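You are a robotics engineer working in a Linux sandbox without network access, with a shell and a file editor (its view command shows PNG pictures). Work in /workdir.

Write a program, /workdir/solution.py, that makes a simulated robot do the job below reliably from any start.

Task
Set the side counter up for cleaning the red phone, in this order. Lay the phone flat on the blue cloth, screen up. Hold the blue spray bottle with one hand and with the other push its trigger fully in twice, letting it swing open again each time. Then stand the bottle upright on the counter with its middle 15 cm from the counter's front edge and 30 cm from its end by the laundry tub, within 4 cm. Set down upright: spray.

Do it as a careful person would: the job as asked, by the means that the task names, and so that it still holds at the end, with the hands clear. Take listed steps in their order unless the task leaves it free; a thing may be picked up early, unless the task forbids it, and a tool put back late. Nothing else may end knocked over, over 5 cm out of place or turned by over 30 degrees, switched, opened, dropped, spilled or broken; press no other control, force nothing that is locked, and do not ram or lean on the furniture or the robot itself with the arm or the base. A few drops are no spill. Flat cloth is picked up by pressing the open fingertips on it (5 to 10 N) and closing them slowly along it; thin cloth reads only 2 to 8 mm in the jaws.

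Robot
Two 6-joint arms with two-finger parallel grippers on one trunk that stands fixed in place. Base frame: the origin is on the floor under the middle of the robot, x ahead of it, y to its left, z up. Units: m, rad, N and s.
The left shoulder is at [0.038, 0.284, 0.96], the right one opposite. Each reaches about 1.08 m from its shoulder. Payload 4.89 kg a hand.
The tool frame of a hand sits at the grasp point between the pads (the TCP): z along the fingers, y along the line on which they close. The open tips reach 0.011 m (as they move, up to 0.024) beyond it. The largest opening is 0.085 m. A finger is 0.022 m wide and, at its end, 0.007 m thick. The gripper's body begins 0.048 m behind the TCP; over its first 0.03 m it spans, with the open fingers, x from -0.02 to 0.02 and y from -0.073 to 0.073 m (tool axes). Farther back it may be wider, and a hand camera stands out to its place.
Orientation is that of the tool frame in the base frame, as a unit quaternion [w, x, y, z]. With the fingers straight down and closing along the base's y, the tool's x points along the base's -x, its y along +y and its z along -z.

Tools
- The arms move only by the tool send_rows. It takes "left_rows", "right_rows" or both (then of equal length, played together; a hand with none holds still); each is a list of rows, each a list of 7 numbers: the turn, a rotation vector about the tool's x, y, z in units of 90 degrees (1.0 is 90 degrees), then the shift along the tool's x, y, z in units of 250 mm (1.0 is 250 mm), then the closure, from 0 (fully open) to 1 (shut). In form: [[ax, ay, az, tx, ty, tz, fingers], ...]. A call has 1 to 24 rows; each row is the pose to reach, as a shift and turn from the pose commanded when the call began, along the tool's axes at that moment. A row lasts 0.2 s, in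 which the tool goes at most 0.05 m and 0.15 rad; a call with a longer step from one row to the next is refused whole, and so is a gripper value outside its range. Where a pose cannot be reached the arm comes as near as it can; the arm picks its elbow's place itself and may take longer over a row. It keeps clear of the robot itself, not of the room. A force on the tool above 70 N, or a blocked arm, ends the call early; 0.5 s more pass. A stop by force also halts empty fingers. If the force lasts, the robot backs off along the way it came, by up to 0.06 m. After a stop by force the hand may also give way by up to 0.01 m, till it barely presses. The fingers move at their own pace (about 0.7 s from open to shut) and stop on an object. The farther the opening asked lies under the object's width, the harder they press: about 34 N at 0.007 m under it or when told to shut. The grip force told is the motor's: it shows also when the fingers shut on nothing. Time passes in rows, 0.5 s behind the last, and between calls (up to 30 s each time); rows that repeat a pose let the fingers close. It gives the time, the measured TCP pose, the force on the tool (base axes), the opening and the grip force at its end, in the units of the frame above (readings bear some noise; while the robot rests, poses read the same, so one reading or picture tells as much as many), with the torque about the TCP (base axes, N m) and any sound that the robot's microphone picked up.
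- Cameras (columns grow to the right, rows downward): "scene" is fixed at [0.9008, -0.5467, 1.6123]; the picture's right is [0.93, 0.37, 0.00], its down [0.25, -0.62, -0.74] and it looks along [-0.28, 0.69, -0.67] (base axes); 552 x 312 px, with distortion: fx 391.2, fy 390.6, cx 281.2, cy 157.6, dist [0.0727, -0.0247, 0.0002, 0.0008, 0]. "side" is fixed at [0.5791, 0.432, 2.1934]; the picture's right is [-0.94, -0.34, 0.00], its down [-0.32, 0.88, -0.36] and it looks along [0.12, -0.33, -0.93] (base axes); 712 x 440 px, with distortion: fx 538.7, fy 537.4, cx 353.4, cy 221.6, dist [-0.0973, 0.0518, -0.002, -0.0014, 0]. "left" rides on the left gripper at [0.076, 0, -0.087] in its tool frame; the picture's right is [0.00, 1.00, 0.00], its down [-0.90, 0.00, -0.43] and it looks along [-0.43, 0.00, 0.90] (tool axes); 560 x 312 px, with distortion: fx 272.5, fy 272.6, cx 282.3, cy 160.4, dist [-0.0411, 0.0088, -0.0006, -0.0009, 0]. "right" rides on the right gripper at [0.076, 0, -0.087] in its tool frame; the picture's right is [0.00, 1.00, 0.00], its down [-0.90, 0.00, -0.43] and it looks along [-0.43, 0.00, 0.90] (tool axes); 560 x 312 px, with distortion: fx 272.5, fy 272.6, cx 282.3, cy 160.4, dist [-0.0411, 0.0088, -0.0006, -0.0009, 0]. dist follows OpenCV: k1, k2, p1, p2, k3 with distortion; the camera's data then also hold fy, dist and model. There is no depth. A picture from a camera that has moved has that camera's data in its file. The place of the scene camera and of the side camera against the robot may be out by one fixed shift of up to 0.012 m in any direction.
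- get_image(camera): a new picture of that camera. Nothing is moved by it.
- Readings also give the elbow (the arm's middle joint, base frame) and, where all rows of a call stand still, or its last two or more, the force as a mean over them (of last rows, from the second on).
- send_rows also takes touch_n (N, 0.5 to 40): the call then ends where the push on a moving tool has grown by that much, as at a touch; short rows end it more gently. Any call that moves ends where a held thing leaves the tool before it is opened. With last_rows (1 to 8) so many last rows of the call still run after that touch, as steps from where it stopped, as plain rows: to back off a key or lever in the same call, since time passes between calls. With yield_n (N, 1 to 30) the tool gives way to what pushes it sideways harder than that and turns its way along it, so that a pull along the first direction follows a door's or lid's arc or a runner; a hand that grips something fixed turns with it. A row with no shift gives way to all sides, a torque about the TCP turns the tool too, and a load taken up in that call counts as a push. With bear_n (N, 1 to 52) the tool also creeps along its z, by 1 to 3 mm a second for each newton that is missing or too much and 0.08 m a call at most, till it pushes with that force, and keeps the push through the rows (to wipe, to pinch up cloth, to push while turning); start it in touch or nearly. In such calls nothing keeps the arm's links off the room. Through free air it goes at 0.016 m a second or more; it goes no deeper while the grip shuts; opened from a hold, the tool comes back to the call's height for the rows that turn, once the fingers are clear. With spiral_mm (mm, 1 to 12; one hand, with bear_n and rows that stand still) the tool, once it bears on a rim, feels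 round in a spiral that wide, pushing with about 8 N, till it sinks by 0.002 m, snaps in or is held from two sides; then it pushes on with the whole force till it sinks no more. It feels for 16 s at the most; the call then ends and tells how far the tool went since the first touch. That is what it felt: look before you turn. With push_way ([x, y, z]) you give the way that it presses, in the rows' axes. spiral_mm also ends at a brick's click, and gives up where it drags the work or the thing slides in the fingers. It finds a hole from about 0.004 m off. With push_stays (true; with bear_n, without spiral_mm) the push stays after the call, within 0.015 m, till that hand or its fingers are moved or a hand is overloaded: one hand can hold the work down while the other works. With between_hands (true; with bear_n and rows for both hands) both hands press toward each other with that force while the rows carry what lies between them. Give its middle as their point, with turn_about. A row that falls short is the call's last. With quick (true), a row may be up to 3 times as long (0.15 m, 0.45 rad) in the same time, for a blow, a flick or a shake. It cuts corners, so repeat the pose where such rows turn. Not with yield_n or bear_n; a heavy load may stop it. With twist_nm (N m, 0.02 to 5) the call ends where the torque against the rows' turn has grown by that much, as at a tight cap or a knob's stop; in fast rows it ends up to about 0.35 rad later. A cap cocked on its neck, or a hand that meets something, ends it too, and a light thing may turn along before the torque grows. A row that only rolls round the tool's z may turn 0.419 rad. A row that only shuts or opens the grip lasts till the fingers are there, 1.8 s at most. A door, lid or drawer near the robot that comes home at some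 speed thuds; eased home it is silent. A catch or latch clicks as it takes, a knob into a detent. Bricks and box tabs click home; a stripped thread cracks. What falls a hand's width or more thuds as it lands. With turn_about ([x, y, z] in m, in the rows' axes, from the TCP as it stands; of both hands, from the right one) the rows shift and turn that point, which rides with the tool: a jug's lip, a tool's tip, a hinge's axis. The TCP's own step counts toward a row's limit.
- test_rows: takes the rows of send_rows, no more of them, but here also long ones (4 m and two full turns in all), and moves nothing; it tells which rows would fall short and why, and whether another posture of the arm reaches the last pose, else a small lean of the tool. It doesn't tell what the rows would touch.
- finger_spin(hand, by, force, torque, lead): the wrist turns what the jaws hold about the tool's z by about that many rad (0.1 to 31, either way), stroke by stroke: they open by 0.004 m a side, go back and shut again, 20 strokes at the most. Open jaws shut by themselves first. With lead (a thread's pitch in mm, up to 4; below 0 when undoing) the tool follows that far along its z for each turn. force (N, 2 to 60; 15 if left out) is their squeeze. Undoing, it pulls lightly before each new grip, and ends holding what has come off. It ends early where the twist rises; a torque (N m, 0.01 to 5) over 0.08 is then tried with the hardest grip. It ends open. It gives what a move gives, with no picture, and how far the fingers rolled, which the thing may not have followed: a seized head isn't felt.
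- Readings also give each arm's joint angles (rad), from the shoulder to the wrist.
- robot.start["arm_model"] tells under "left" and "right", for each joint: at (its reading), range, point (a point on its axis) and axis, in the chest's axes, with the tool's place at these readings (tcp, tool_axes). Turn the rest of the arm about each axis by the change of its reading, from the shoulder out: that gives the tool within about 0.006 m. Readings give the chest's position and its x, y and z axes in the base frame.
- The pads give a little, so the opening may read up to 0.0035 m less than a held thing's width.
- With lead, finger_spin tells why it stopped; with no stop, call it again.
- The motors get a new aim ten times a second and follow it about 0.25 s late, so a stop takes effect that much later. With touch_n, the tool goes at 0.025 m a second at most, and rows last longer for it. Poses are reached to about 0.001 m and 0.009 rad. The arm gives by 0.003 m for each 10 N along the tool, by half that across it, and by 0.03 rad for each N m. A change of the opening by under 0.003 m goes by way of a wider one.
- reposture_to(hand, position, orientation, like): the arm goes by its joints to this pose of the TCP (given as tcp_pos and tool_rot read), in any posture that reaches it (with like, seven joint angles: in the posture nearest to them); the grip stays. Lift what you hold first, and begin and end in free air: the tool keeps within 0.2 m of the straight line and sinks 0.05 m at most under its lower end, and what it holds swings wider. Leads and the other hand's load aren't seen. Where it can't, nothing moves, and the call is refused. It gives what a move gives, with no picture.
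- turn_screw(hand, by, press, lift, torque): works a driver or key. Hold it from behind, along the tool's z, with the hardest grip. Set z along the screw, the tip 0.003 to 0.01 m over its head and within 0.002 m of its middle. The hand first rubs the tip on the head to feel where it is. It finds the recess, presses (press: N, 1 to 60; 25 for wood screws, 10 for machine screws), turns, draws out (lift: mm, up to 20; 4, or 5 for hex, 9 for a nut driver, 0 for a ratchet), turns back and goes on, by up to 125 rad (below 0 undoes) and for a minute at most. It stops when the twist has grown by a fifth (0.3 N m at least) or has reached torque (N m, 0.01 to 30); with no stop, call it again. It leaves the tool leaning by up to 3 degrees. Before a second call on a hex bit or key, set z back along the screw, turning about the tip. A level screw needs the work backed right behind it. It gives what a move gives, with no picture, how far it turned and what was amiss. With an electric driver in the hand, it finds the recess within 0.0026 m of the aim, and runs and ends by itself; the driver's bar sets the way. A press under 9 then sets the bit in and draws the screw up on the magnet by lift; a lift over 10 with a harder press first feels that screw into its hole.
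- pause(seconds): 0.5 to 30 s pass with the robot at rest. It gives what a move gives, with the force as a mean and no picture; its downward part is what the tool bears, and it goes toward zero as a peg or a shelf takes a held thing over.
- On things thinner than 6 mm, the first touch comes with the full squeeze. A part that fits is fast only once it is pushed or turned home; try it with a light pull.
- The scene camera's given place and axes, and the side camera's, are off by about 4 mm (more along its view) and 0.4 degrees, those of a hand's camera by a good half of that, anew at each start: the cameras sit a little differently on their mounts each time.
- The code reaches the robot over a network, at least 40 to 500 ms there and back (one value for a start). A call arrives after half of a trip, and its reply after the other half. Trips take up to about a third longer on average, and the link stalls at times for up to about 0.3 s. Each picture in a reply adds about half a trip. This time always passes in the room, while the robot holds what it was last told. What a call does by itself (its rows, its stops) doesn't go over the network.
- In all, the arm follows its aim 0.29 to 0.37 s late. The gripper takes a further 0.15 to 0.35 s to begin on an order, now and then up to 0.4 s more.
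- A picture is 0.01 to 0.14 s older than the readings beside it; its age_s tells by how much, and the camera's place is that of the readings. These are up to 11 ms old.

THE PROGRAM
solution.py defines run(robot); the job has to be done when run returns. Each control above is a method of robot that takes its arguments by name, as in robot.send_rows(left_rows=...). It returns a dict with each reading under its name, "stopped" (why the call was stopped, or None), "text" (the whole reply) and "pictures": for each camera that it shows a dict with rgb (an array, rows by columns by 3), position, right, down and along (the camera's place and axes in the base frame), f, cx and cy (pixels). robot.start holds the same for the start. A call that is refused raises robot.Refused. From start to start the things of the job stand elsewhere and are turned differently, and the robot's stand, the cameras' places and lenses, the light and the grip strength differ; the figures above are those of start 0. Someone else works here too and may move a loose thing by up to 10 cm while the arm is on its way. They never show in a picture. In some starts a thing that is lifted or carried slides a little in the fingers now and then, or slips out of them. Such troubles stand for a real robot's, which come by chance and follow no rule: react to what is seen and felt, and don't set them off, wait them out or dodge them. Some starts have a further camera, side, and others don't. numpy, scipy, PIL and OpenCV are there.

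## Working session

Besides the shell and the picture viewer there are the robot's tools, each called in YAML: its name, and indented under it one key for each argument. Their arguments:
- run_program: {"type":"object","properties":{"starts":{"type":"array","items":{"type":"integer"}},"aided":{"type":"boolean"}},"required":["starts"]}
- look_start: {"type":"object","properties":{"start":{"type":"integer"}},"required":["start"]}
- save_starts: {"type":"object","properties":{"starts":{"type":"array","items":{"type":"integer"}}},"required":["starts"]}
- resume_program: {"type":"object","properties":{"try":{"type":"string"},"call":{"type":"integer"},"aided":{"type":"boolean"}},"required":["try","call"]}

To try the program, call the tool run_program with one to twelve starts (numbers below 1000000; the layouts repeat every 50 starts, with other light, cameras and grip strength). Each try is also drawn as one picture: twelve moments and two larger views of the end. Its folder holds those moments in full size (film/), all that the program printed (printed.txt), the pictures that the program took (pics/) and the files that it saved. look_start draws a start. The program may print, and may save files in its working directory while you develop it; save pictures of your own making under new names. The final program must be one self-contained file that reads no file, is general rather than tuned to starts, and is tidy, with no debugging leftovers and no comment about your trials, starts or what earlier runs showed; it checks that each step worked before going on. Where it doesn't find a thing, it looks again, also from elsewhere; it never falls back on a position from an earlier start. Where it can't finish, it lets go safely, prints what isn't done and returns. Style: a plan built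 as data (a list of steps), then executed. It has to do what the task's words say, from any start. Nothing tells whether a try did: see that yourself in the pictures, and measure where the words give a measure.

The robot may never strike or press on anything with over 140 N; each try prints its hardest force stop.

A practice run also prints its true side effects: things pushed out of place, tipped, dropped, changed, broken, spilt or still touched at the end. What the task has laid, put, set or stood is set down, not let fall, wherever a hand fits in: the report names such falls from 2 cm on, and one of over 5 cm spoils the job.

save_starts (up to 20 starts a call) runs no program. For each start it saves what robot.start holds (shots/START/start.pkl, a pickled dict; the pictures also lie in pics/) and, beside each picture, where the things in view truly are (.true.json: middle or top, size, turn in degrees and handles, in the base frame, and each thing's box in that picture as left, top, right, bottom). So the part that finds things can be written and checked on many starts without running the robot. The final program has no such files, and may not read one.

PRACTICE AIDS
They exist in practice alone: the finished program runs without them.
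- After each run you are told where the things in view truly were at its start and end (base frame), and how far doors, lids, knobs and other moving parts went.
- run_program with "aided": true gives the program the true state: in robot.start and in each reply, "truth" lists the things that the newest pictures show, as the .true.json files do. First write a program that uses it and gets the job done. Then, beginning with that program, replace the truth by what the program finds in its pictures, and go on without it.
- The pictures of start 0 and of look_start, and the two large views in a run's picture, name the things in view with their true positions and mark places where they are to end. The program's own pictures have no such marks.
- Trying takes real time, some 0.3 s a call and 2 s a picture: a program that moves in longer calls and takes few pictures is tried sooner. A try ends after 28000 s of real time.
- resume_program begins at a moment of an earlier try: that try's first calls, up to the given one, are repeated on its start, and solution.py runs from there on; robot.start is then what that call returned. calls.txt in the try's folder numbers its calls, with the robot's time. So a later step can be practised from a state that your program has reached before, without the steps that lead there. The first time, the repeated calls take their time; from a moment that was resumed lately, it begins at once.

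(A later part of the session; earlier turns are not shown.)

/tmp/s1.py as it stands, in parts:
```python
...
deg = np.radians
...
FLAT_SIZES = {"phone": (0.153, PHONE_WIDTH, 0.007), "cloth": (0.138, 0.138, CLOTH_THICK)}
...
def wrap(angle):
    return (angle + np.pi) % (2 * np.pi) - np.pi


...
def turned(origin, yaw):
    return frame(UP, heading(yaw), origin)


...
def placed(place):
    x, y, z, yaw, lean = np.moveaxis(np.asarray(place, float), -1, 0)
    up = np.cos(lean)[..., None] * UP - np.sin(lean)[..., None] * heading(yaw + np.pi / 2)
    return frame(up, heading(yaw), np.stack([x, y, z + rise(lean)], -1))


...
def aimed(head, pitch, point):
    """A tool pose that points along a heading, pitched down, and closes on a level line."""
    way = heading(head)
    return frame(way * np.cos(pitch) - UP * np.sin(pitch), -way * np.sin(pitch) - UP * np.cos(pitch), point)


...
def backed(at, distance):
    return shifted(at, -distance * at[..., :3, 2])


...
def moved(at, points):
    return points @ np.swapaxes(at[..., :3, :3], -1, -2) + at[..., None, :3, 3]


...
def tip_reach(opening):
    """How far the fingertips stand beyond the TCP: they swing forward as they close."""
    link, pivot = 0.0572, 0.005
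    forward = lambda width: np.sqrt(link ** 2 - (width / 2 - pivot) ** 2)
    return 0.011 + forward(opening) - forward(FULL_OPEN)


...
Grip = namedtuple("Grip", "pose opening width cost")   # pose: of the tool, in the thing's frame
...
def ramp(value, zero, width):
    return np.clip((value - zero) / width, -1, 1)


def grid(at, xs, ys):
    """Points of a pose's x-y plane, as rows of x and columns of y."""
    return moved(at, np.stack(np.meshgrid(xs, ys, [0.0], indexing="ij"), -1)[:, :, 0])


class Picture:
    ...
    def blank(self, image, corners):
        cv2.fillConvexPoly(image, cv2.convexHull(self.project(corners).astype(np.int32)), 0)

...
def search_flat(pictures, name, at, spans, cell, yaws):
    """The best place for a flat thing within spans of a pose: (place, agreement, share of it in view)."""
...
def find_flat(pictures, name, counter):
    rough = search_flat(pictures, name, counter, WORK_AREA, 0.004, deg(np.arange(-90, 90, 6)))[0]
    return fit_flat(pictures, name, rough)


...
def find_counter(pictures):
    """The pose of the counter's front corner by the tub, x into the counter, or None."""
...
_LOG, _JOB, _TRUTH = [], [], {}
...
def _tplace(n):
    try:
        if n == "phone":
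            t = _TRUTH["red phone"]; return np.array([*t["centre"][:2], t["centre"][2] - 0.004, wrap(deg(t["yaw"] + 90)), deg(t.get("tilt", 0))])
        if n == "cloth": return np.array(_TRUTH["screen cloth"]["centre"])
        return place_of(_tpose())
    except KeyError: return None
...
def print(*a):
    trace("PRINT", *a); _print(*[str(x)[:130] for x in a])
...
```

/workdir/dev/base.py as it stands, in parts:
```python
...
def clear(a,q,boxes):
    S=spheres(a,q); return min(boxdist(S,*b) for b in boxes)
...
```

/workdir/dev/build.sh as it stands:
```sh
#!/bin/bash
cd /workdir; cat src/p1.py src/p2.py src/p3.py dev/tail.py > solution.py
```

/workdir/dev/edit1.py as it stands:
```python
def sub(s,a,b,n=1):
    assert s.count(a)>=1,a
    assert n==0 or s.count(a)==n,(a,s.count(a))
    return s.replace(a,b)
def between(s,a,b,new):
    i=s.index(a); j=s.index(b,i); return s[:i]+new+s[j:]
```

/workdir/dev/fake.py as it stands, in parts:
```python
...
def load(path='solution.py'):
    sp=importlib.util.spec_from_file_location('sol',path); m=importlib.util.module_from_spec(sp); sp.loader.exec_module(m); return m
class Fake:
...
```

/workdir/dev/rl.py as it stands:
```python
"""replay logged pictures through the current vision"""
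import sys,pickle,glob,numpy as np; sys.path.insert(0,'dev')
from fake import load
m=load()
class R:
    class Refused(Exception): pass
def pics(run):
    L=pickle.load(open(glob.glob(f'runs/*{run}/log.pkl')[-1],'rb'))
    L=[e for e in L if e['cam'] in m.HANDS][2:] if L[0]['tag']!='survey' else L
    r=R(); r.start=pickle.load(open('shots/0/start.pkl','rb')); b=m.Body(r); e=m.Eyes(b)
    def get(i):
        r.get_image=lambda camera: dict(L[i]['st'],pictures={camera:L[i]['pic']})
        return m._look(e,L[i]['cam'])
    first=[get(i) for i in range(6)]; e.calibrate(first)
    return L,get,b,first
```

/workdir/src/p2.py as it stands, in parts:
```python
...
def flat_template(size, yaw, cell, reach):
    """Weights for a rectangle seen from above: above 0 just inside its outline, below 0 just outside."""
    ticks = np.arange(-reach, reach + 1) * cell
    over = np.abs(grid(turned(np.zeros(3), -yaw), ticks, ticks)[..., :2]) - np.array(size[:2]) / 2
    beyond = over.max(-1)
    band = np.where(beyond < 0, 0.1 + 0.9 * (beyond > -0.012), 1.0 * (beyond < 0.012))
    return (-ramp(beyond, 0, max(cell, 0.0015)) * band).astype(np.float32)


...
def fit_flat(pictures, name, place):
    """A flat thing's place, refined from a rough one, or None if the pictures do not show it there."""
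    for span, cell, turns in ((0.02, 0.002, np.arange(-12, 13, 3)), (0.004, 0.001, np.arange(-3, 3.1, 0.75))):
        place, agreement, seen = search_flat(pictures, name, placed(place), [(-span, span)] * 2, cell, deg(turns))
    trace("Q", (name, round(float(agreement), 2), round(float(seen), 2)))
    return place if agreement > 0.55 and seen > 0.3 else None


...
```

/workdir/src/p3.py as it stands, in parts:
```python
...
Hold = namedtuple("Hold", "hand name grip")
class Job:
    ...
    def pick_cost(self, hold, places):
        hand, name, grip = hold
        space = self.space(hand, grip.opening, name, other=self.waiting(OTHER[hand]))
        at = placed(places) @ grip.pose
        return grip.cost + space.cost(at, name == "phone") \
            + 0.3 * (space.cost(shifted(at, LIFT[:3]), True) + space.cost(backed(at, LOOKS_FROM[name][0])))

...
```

```bash
cd /workdir && export OMP_NUM_THREADS=1 OPENBLAS_NUM_THREADS=1 && dev/build.sh && cat > dev/pf.py <<'EOF'
"""replay phone close looks with template variants"""
import sys; sys.path.insert(0,'dev')
from rl import *
Q=[]
m.trace=lambda *a: Q.append(a[1])
orig=m.flat_template
def mk(inner,base):
    def ft(size,yaw,cell,reach):
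        ticks = np.arange(-reach, reach + 1) * cell
        over = np.abs(m.grid(m.turned(np.zeros(3), -yaw), ticks, ticks)[..., :2]) - np.array(size[:2]) / 2
        beyond = over.max(-1)
        band = np.where(beyond < 0, base + (1-base) * (beyond > -inner), 1.0 * (beyond < 0.012))
        return (-m.ramp(beyond, 0, max(cell, 0.0015)) * band).astype(np.float32)
    return ft
V={'12':mk(0.012,0.1),'6':mk(0.006,0.1),'6b':mk(0.006,0.03),'4':mk(0.004,0.03)}
E={k:[] for k in V}
for d in sorted(glob.glob('runs/00[5679]*')):
    L,get,b,first=pics(d[5:])
    for i,e in enumerate(L):
        m._TRUTH.update(e['truth'])
        if e['tag']!='look_closely' and not e['tag'].startswith('ref'): continue
        t=m._tplace('phone'); tcp=np.array(e['st'][e['cam']+'_tcp_pos'])
        if t is None or np.linalg.norm(tcp-t[:3])>0.11 or tcp[2]>1.0: continue
        t[4]=0; t[2]=0.896; p=get(i); line=f'{d[5:]:12s} {i:3d}'
        for k,v in V.items():
            m.flat_template=v; Q.clear()
            pl=t+[0.002,-0.002,0,0.02,0]
            for span, cell, turns in ((0.02, 0.002, np.arange(-12, 13, 3)), (0.004, 0.001, np.arange(-3, 3.1, 0.75))):
                pl,ag,seen=m.search_flat([p],'phone',m.placed(pl),[(-span,span)]*2,cell,m.deg(turns))
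            err=(np.linalg.inv(m.placed(t))@[*pl[:3],1])[:2]*1e3
            E[k].append([*err,np.degrees(m.wrap(pl[3]-t[3])),ag,seen])
            line+=' | %5.1f %4.1f %4.1f a%.2f s%.2f'%tuple(E[k][-1])
        if min(E[k][-1][3] for k in V)<0.7 or max(abs(E[k][-1][1]) for k in V)>2.5: print(line,flush=True)
for k,e in E.items():
    e=np.array(e); print(k,len(e),'rms',np.sqrt((e[:,:3]**2).mean(0)).round(2),'max',np.abs(e[:,:3]).max(0).round(1),'agree',np.percentile(e[:,3],[0,5,50]).round(2),'seen',np.percentile(e[:,4],[0,5,50]).round(2))
EOF
python dev/pf.py
```

```text
005_start11    7 |   1.2  0.8  1.1 a0.85 s0.52 |   1.2  0.8  1.1 a0.74 s0.50 |   1.2  0.8  1.1 a0.87 s0.50 | -26.8  0.2  0.4 a0.16 s0.57
005_start5     7 |   1.0  0.1 -0.4 a0.84 s0.89 |   1.0  0.1 -0.4 a0.73 s0.86 |   1.0  0.1 -0.4 a0.80 s0.88 |   1.0  0.1 -0.4 a0.69 s0.83
005_start6     7 |   0.7 -0.5 -0.4 a0.82 s0.54 |   0.7 -0.5  0.4 a0.74 s0.54 |   0.7 -0.5  0.4 a0.83 s0.55 | -25.3 -1.0 -0.4 a0.38 s0.60
005_start9     7 |  -1.8 -0.7  0.4 a0.52 s0.87 |  -1.8 -0.7  1.1 a0.48 s0.89 |  -1.8 -0.7  1.1 a0.62 s0.90 |  -1.8 -0.7  1.1 a0.53 s0.88
006_start0    86 |   1.6  1.0 -1.1 a0.75 s0.69 |   1.6  1.0 -0.4 a0.67 s0.70 |   0.6  1.1 -0.4 a0.84 s0.69 |   0.6  1.1 -0.4 a0.78 s0.66
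006_start0    98 |   1.6  1.1 -0.4 a0.76 s0.69 |   1.6  1.1  0.4 a0.69 s0.71 |   1.6  1.1  0.4 a0.84 s0.71 |   1.6  1.1  0.4 a0.78 s0.69
006_start0   146 |   1.6  1.1 -0.4 a0.73 s0.68 |   1.6  1.1  1.1 a0.66 s0.70 |   1.6  1.1  1.1 a0.82 s0.70 |   1.6  1.1  0.4 a0.76 s0.68
006_start1    29 |  -2.7 -0.3 -0.4 a0.74 s0.70 |  -2.7 -0.3  0.4 a0.67 s0.71 |  -2.7 -0.3  0.4 a0.85 s0.69 |  -2.7 -0.3  0.4 a0.78 s0.68
006_start1    41 |  -2.7 -0.4 -0.4 a0.73 s0.69 |  -3.7 -0.3 -0.4 a0.67 s0.70 |  -3.7 -0.3 -0.4 a0.85 s0.68 |  -3.7 -0.3 -0.4 a0.77 s0.67
006_start1    53 |  -2.7 -1.3 -0.4 a0.71 s0.68 |  -2.7 -1.3  0.4 a0.66 s0.68 |  -2.7 -1.4  0.4 a0.85 s0.66 |  -2.7 -1.4  0.4 a0.78 s0.65
006_start1    65 |  -2.7 -1.4 -0.4 a0.71 s0.68 |  -2.7 -1.4  0.4 a0.65 s0.68 |  -2.7 -1.4  0.4 a0.83 s0.66 |  -2.7 -1.4  0.4 a0.76 s0.64
006_start1    76 |  -1.7 -0.3 -1.1 a0.77 s0.85 |  -1.7 -1.3 -0.4 a0.70 s0.84 |  -1.7 -1.3 -0.4 a0.84 s0.84 |  -1.7 -1.3 -0.4 a0.76 s0.81
006_start1    77 |  -2.7 -1.4 -0.4 a0.76 s0.70 |  -2.7 -1.4 -0.4 a0.70 s0.71 |  -2.7 -1.4 -0.4 a0.87 s0.69 |  -2.7 -1.4 -0.4 a0.81 s0.67
006_start1   101 |  -2.7 -1.4  0.4 a0.71 s0.68 |  -2.7 -1.3  0.4 a0.66 s0.69 |  -2.7 -1.4  0.4 a0.85 s0.66 |  -2.7 -1.4  0.4 a0.78 s0.65
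006_start1   112 |  -1.7 -0.3 -0.4 a0.73 s0.81 |  -1.7 -0.3 -0.4 a0.66 s0.84 |  -1.7 -0.3 -0.4 a0.82 s0.84 |  -1.7 -0.3 -0.4 a0.73 s0.83
006_start1   113 |  -2.7 -0.4 -0.4 a0.69 s0.67 |  -2.7 -0.3  0.4 a0.64 s0.68 |  -2.7 -0.3  0.4 a0.84 s0.66 |  -3.7 -0.3  0.4 a0.77 s0.65
006_start1   125 |  -2.7 -0.4 -0.4 a0.68 s0.67 |  -2.7 -0.3  0.4 a0.63 s0.68 |  -2.7 -0.4 -0.4 a0.81 s0.67 |  -2.7 -0.4 -0.4 a0.73 s0.66
006_start1   137 |  -2.7 -1.4 -0.4 a0.76 s0.70 |  -2.7 -1.3  0.4 a0.69 s0.71 |  -3.7 -1.3  0.4 a0.86 s0.69 |  -3.7 -1.3  0.4 a0.80 s0.67
006_start1   149 |  -1.7 -0.3 -0.4 a0.76 s0.70 |  -2.7 -0.3 -0.4 a0.69 s0.72 |  -2.7 -0.3 -0.4 a0.86 s0.70 |  -2.7 -0.4 -0.4 a0.79 s0.69
006_start1   161 |  -2.7 -0.3 -0.4 a0.72 s0.68 |  -2.7 -0.3  0.4 a0.67 s0.69 |  -2.7 -0.3  0.4 a0.85 s0.67 |  -2.7 -0.3  0.4 a0.78 s0.65
007_start5     8 |   1.0  0.1 -0.4 a0.86 s0.89 |   1.0  0.1 -0.4 a0.75 s0.85 |   1.0  0.1 -0.4 a0.80 s0.86 |   1.0  0.1 -0.4 a0.69 s0.82
007_start5     9 |   1.0  0.1 -0.4 a0.84 s0.86 |   1.0  0.1 -0.4 a0.72 s0.81 |   1.0  0.1 -0.4 a0.76 s0.81 |   0.0  0.0 -0.4 a0.56 s0.80
009_start14    8 |   0.2  0.2 -0.4 a0.78 s0.82 |   0.2  0.2  0.4 a0.68 s0.85 |   0.2  0.2  0.4 a0.81 s0.86 |   0.2  0.2  0.4 a0.71 s0.83
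009_start8     9 |   2.1 -0.7 -1.1 a0.68 s0.63 |   2.1 -0.6 -0.4 a0.62 s0.66 |   2.1 -0.6 -0.4 a0.83 s0.65 |   2.1 -0.6 -0.4 a0.75 s0.65
009_start9     7 |  -2.8 -0.7  0.4 a0.69 s0.87 |  -2.8 -0.7  1.1 a0.60 s0.88 |  -2.8 -0.7  1.1 a0.71 s0.90 |  -2.8 -0.7  1.1 a0.63 s0.87
009_start9     8 |  -2.8 -0.7  0.4 a0.60 s0.85 |  -2.8 -0.7  1.1 a0.56 s0.84 |  -2.8 -0.7  1.1 a0.72 s0.84 |  -2.8 -0.7  1.1 a0.69 s0.78
009_start9     9 |  -2.8 -0.7 -0.4 a0.64 s0.70 |  -2.8 -0.7  1.1 a0.57 s0.72 |  -2.8 -0.7  0.4 a0.79 s0.72 |  -2.8 -0.7  1.1 a0.69 s0.69
009_start9    17 |  -2.8 -0.7 -0.4 a0.70 s0.87 |  -2.8 -0.7  0.4 a0.62 s0.89 |  -2.8 -0.7  0.4 a0.73 s0.91 |  -2.8 -0.7  0.4 a0.66 s0.88
009_start9    18 |  -3.8 -0.7 -0.4 a0.45 s0.85 |  -3.8 -0.7 -0.4 a0.40 s0.88 |  -3.8 -0.7 -0.4 a0.54 s0.89 |  -3.8 -0.7 -0.4 a0.44 s0.88
009_start9    26 |  -2.8 -0.7 -0.4 a0.74 s0.88 |  -2.8 -0.7 -0.4 a0.65 s0.89 |  -2.8 -0.7 -0.4 a0.76 s0.91 |  -2.8 -0.7  0.4 a0.68 s0.88
009_start9    27 |  -2.8 -0.7 -0.4 a0.65 s0.90 |  -2.8 -0.7 -0.4 a0.59 s0.90 |  -2.8 -0.7 -0.4 a0.69 s0.92 |  -2.8 -0.7 -0.4 a0.62 s0.90
009_start9    28 |  -2.7 -0.7 -0.4 a0.69 s0.70 |  -2.8 -0.7 -0.4 a0.62 s0.71 |  -2.7 -0.7 -0.4 a0.82 s0.70 |  -2.8 -0.7 -0.4 a0.74 s0.69
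12 175 rms [1.84 1.16 0.57] max [3.8 2.4 1.1] agree [0.45 0.69 0.85] seen [0.52 0.68 0.88]
6 175 rms [1.85 1.27 0.62] max [3.8 2.4 1.1] agree [0.4  0.62 0.77] seen [0.5  0.68 0.88]
6b 175 rms [1.85 1.26 0.6 ] max [3.8 2.4 1.1] agree [0.54 0.79 0.88] seen [0.5  0.66 0.89]
4 175 rms [3.34 1.33 0.62] max [26.8  2.4  1.1] agree [0.16 0.69 0.81] seen [0.57 0.65 0.86]
```

```bash
cd /workdir && export OMP_NUM_THREADS=1 OPENBLAS_NUM_THREADS=1 && sed -i "s/^V=.*/V={'12':mk(0.012,0.1),'8':mk(0.008,0.04),'12b':mk(0.012,0.04),'10':mk(0.01,0.03)}/; s/if min(E\[k\]\[-1\]\[3\] for k in V)<0.7/if min(E[k][-1][3] for k in V)<0.62/" dev/pf.py && python dev/pf.py
cat > dev/pf2.py <<'EOF'
import sys; sys.path.insert(0,'dev')
exec(open('dev/pf.py').read().split("E={k")[0])
for d in sorted(glob.glob('runs/00[4579]*')):
    L,get,b,first=pics(d[5:]); line=f'{d[5:]:12s}'
    for i in range(6): m._TRUTH.update(L[i]['truth'])
    t=m._tplace('phone')
    for k in ('12','8'):
        m.flat_template=V[k]; C=m.find_counter(first); Q.clear()
        p=m.find_flat(first,'phone',C); c=m.find_flat(first,'cloth',C); q=list(Q); Q.clear()
        # phone blanked: what would be found instead?
        P=[get(i) for i in range(6)]
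        corners=m.moved(m.placed(t),np.array(list(m.product((-0.6,0.6),(-0.7,0.7),(0,1))))*m.FLAT_SIZES['phone'])
        for x in P: x.blank(x.maps['phone'],corners)
        f=m.find_flat(P,'phone',C)
        line+=f' | {C[:3,3].round(3)} {((p-t)[:2]*1e3).round(0)} {q} blank {Q}'
    print(line,flush=True)
EOF
python dev/pf2.py
```

```text
005_start9     7 |  -1.8 -0.7  0.4 a0.52 s0.87 |  -1.8 -0.7  0.4 a0.64 s0.90 |  -1.8 -0.7  0.4 a0.59 s0.88 |  -1.8 -0.7  0.4 a0.65 s0.88
009_start9     8 |  -2.8 -0.7  0.4 a0.60 s0.85 |  -2.8 -0.7  1.1 a0.70 s0.85 |  -2.8 -0.7  0.4 a0.67 s0.85 |  -2.8 -0.7  0.4 a0.72 s0.86
009_start9    18 |  -3.8 -0.7 -0.4 a0.45 s0.85 |  -3.8 -0.7 -0.4 a0.56 s0.88 |  -3.8 -0.7 -0.4 a0.53 s0.85 |  -3.7 -0.7 -0.4 a0.57 s0.87
12 175 rms [1.84 1.16 0.57] max [3.8 2.4 1.1] agree [0.45 0.69 0.85] seen [0.52 0.68 0.88]
8 175 rms [1.86 1.21 0.56] max [3.8 2.4 1.1] agree [0.56 0.81 0.89] seen [0.52 0.67 0.9 ]
12b 175 rms [1.84 1.16 0.56] max [3.8 2.4 1.1] agree [0.53 0.79 0.9 ] seen [0.52 0.67 0.89]
10 175 rms [1.85 1.16 0.54] max [3.7 2.4 1.1] agree [0.57 0.82 0.92] seen [0.53 0.67 0.9 ]
004_start1   | [0.6   0.508 0.897] [-2. -3.] [('phone', 0.79, 0.88), ('cloth', 0.96, 0.96)] blank [('phone', 0.15, 0.81)] | [0.6   0.508 0.897] [-2. -3.] [('phone', 0.84, 0.83), ('cloth', 0.92, 0.93)] blank [('phone', -0.54, 0.89)]
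004_start4   | [0.604 0.564 0.893] [1. 0.] [('phone', 0.83, 0.9), ('cloth', 0.95, 0.96)] blank [('phone', -0.28, 0.87)] | [0.604 0.564 0.893] [1. 0.] [('phone', 0.88, 0.87), ('cloth', 0.91, 0.93)] blank [('phone', -0.4, 0.95)]
005_start10  | [0.602 0.512 0.894] [ 0. -2.] [('phone', 0.89, 0.93), ('cloth', 0.94, 0.97)] blank [('phone', 0.04, 0.83)] | [0.602 0.512 0.894] [ 0. -2.] [('phone', 0.92, 0.91), ('cloth', 0.91, 0.95)] blank [('phone', -0.56, 0.89)]
005_start11  | [0.602 0.458 0.899] [-3. -2.] [('phone', 0.77, 0.8), ('cloth', 0.94, 0.95)] blank [('phone', -0.28, 0.92)] | [0.602 0.458 0.899] [-4. -1.] [('phone', 0.76, 0.7), ('cloth', 0.89, 0.92)] blank [('phone', -0.56, 0.87)]
005_start2   | [0.602 0.56  0.897] [-1. -1.] [('phone', 0.83, 0.89), ('cloth', 0.96, 0.94)] blank [('phone', 0.05, 0.79)] | [0.602 0.56  0.897] [-2. -1.] [('phone', 0.88, 0.86), ('cloth', 0.93, 0.91)] blank [('phone', -0.6, 0.83)]
005_start5   | [0.602 0.512 0.895] [-3.  1.] [('phone', 0.89, 0.95), ('cloth', 0.94, 0.95)] blank [('phone', 0.06, 0.8)] | [0.602 0.512 0.895] [-3.  1.] [('phone', 0.92, 0.93), ('cloth', 0.94, 0.92)] blank [('phone', -0.55, 0.91)]
005_start6   | [0.6   0.508 0.897] [-4. -3.] [('phone', 0.8, 0.86), ('cloth', 0.94, 0.96)] blank [('phone', 0.15, 0.82)] | [0.6   0.508 0.897] [-4. -3.] [('phone', 0.83, 0.81), ('cloth', 0.89, 0.93)] blank [('phone', -0.75, 0.81)]
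005_start7   | [0.601 0.512 0.893] [ 0. -2.] [('phone', 0.83, 0.86), ('cloth', 0.95, 0.97)] blank [('phone', -0.52, 0.93)] | [0.601 0.512 0.893] [ 0. -2.] [('phone', 0.85, 0.8), ('cloth', 0.94, 0.95)] blank [('phone', -0.44, 0.91)]
005_start8   | [0.602 0.512 0.895] [-2.  0.] [('phone', 0.81, 0.91), ('cloth', 0.94, 0.97)] blank [('phone', 0.2, 0.76)] | [0.602 0.512 0.895] [-2.  0.] [('phone', 0.87, 0.88), ('cloth', 0.92, 0.95)] blank [('phone', -0.4, 0.96)]
005_start9   | [0.601 0.512 0.893] [-0. -1.] [('phone', 0.83, 0.92), ('cloth', 0.94, 0.97)] blank [('phone', -0.53, 0.92)] | [0.601 0.512 0.893] [-1. -1.] [('phone', 0.87, 0.9), ('cloth', 0.92, 0.94)] blank [('phone', -0.42, 0.94)]
007_start0   | [0.6   0.506 0.9  ] [-8. -4.] [('phone', 0.85, 0.75), ('cloth', 0.91, 0.91)] blank [('phone', 0.24, 0.67)] | [0.6   0.506 0.9  ] [-8. -4.] [('phone', 0.84, 0.7), ('cloth', 0.84, 0.88)] blank [('phone', -0.81, 0.9)]
007_start2   | [0.602 0.56  0.897] [-1. -1.] [('phone', 0.84, 0.89), ('cloth', 0.96, 0.95)] blank [('phone', -0.28, 0.87)] | [0.602 0.56  0.897] [-2. -1.] [('phone', 0.89, 0.88), ('cloth', 0.94, 0.91)] blank [('phone', -0.62, 0.84)]
007_start5   | [0.602 0.512 0.894] [-3. -0.] [('phone', 0.89, 0.94), ('cloth', 0.94, 0.96)] blank [('phone', 0.03, 0.81)] | [0.602 0.512 0.894] [-3. -0.] [('phone', 0.92, 0.93), ('cloth', 0.94, 0.93)] blank [('phone', -0.54, 0.9)]
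007_start7   | [0.601 0.512 0.894] [ 0. -2.] [('phone', 0.83, 0.85), ('cloth', 0.95, 0.96)] blank [('phone', -0.5, 0.93)] | [0.601 0.512 0.894] [ 0. -2.] [('phone', 0.84, 0.79), ('cloth', 0.95, 0.93)] blank [('phone', -0.38, 0.95)]
009_start12  | [0.599 0.51  0.897] [-3. -0.] [('phone', 0.83, 0.94), ('cloth', 0.95, 0.95)] blank [('phone', -0.23, 0.91)] | [0.599 0.51  0.897] [-3. -0.] [('phone', 0.89, 0.92), ('cloth', 0.91, 0.92)] blank [('phone', -0.5, 0.9)]
009_start14  | [0.602 0.562 0.897] [-0.  0.] [('phone', 0.82, 0.92), ('cloth', 0.93, 0.97)] blank [('phone', -0.25, 0.92)] | [0.602 0.562 0.897] [-0.  0.] [('phone', 0.87, 0.9), ('cloth', 0.91, 0.95)] blank [('phone', -0.52, 0.88)]
009_start8   | [0.602 0.512 0.895] [-3. -0.] [('phone', 0.81, 0.91), ('cloth', 0.94, 0.97)] blank [('phone', 0.19, 0.77)] | [0.602 0.512 0.895] [-3. -0.] [('phone', 0.87, 0.88), ('cloth', 0.91, 0.96)] blank [('phone', -0.4, 0.96)]
009_start9   | [0.601 0.512 0.893] [-1. -0.] [('phone', 0.83, 0.91), ('cloth', 0.94, 0.96)] blank [('phone', -0.54, 0.9)] | [0.601 0.512 0.893] [-1. -0.] [('phone', 0.88, 0.88), ('cloth', 0.94, 0.93)] blank [('phone', -0.44, 0.91)]
```

```bash
cd /workdir && export OMP_NUM_THREADS=1 OPENBLAS_NUM_THREADS=1 && python - <<'EOF'
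import sys; sys.path.insert(0,'dev')
from edit1 import *
s=open('src/p2.py').read()
s=sub(s,"0.1 + 0.9 * (beyond > -0.012)","0.04 + 0.96 * (beyond > -0.01)")
s=sub(s,"agreement > 0.55 and","agreement > 0.4 and")
open('src/p2.py','w').write(s)
EOF
dev/build.sh; cat > dev/ly.py <<'EOF'
import sys; sys.path.insert(0,'dev')
from fake import *
m=load(); m.trace=lambda *a: None
cases=[(8,(0.768,-0.133,-1.595,-1.67)),(9,(0.92,0.03,0.263,1.65)),(14,(0.784,0.014,-1.433,-1.65)),(12,(0.909,0.117,0.287,-1.65))]
for n,b in cases:
    f=Fake(m,n); j=m.Job(f); j.counter=m.turned([0.6,0.51+f.dy,0.896],0.0)
    cl=f.T['screen cloth']['centre']
    j.places={'cloth':np.array([*cl[:2],0.896,0,0]),'phone':np.array([*cl[:2],0.898,0,0]),'bottle':np.array([b[0],b[1],0.896,b[2],b[3]])}
    B=m.placed(j.places['bottle']); print(n,'neck',(B@[0,0,0.147,1])[:3].round(3),'axis',B[:3,2].round(2))
    for hand in m.HANDS:
        for side,skew,pitch,roll in m.product((1,-1),(-45,-30,-15,0,15,30,45),(-55,-40,-25,-10,5,20,35),(0,1)):
            sk=m.deg(skew); P=m.backed(m.aimed(side*(np.pi/2+sk),m.deg(pitch),m.NECK_HEIGHT*m.UP),0.012+0.02*abs(sk))@[np.eye(4),np.diag([-1.0,-1,1,1])][roll]
            g=m.Grip(P,0.044,0.028,0); c=float(j.pick_cost(m.Hold(hand,'bottle',g),j.places['bottle']))
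            if np.isfinite(c):
                at=B@P; low=m.moved(at,np.array([(x,y,m.tip_reach(0.028)) for x in(-0.011,0.011) for y in(-0.021,0.021)]))[:,2].min()-0.896
                print('  ',hand,side,skew,pitch,roll,round(c,2),'low',round(low*1e3))
EOF
python dev/ly.py | head -120
```

```text
8 neck [ 0.914 -0.137  0.913] axis [ 0.99 -0.02 -0.1 ]
   right 1 0 -40 1 2.88 low 0
   right 1 0 -25 0 2.23 low 2
   right 1 0 -25 1 3.03 low 2
9 neck [ 0.958 -0.112  0.914] axis [ 0.26 -0.96 -0.08]
   left -1 -15 -55 0 2.82 low 0
   left -1 -15 -55 1 2.82 low 0
   right -1 -15 -10 0 3.0 low 5
14 neck [0.929 0.034 0.914] axis [ 0.99  0.14 -0.08]
   left 1 -15 -55 0 1.78 low 0
   left 1 -15 -55 1 1.88 low 0
   left 1 -15 -40 0 1.71 low 1
   left 1 -15 -40 1 1.82 low 1
   left 1 -15 -25 0 1.72 low 3
   left 1 -15 -25 1 1.89 low 3
   left 1 0 -55 0 1.68 low 2
   left 1 0 -55 1 1.87 low 2
   left 1 0 -40 0 1.52 low 2
   left 1 0 -40 1 1.78 low 2
   left 1 0 -25 0 2.08 low 3
   left 1 0 -25 1 2.36 low 3
   left 1 15 -55 0 1.78 low 0
   left 1 15 -55 1 2.58 low 0
   left 1 15 -40 0 1.86 low 1
   left 1 15 -40 1 2.3 low 1
   right 1 -15 -55 0 1.78 low 0
   right 1 -15 -40 0 1.92 low 1
   right 1 0 -55 0 1.68 low 2
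   right 1 0 -55 1 2.41 low 2
   right 1 0 -40 0 1.57 low 2
   right 1 0 -40 1 2.38 low 2
   right 1 15 -40 0 1.72 low 1
   right 1 15 -40 1 2.2 low 1
   right 1 15 -25 0 2.14 low 3
   right 1 15 -25 1 2.85 low 3
12 neck [0.868 0.258 0.914] axis [-0.28  0.96 -0.08]
   left 1 -15 -25 0 1.71 low 3
   left 1 -15 -25 1 1.71 low 3
   left 1 -15 -10 0 1.65 low 5
   left 1 -15 -10 1 1.79 low 5
   left 1 -15 5 0 1.78 low 4
   left 1 0 -10 0 1.78 low 5
   left 1 0 -10 1 2.08 low 5
   left 1 0 5 0 1.79 low 4
```

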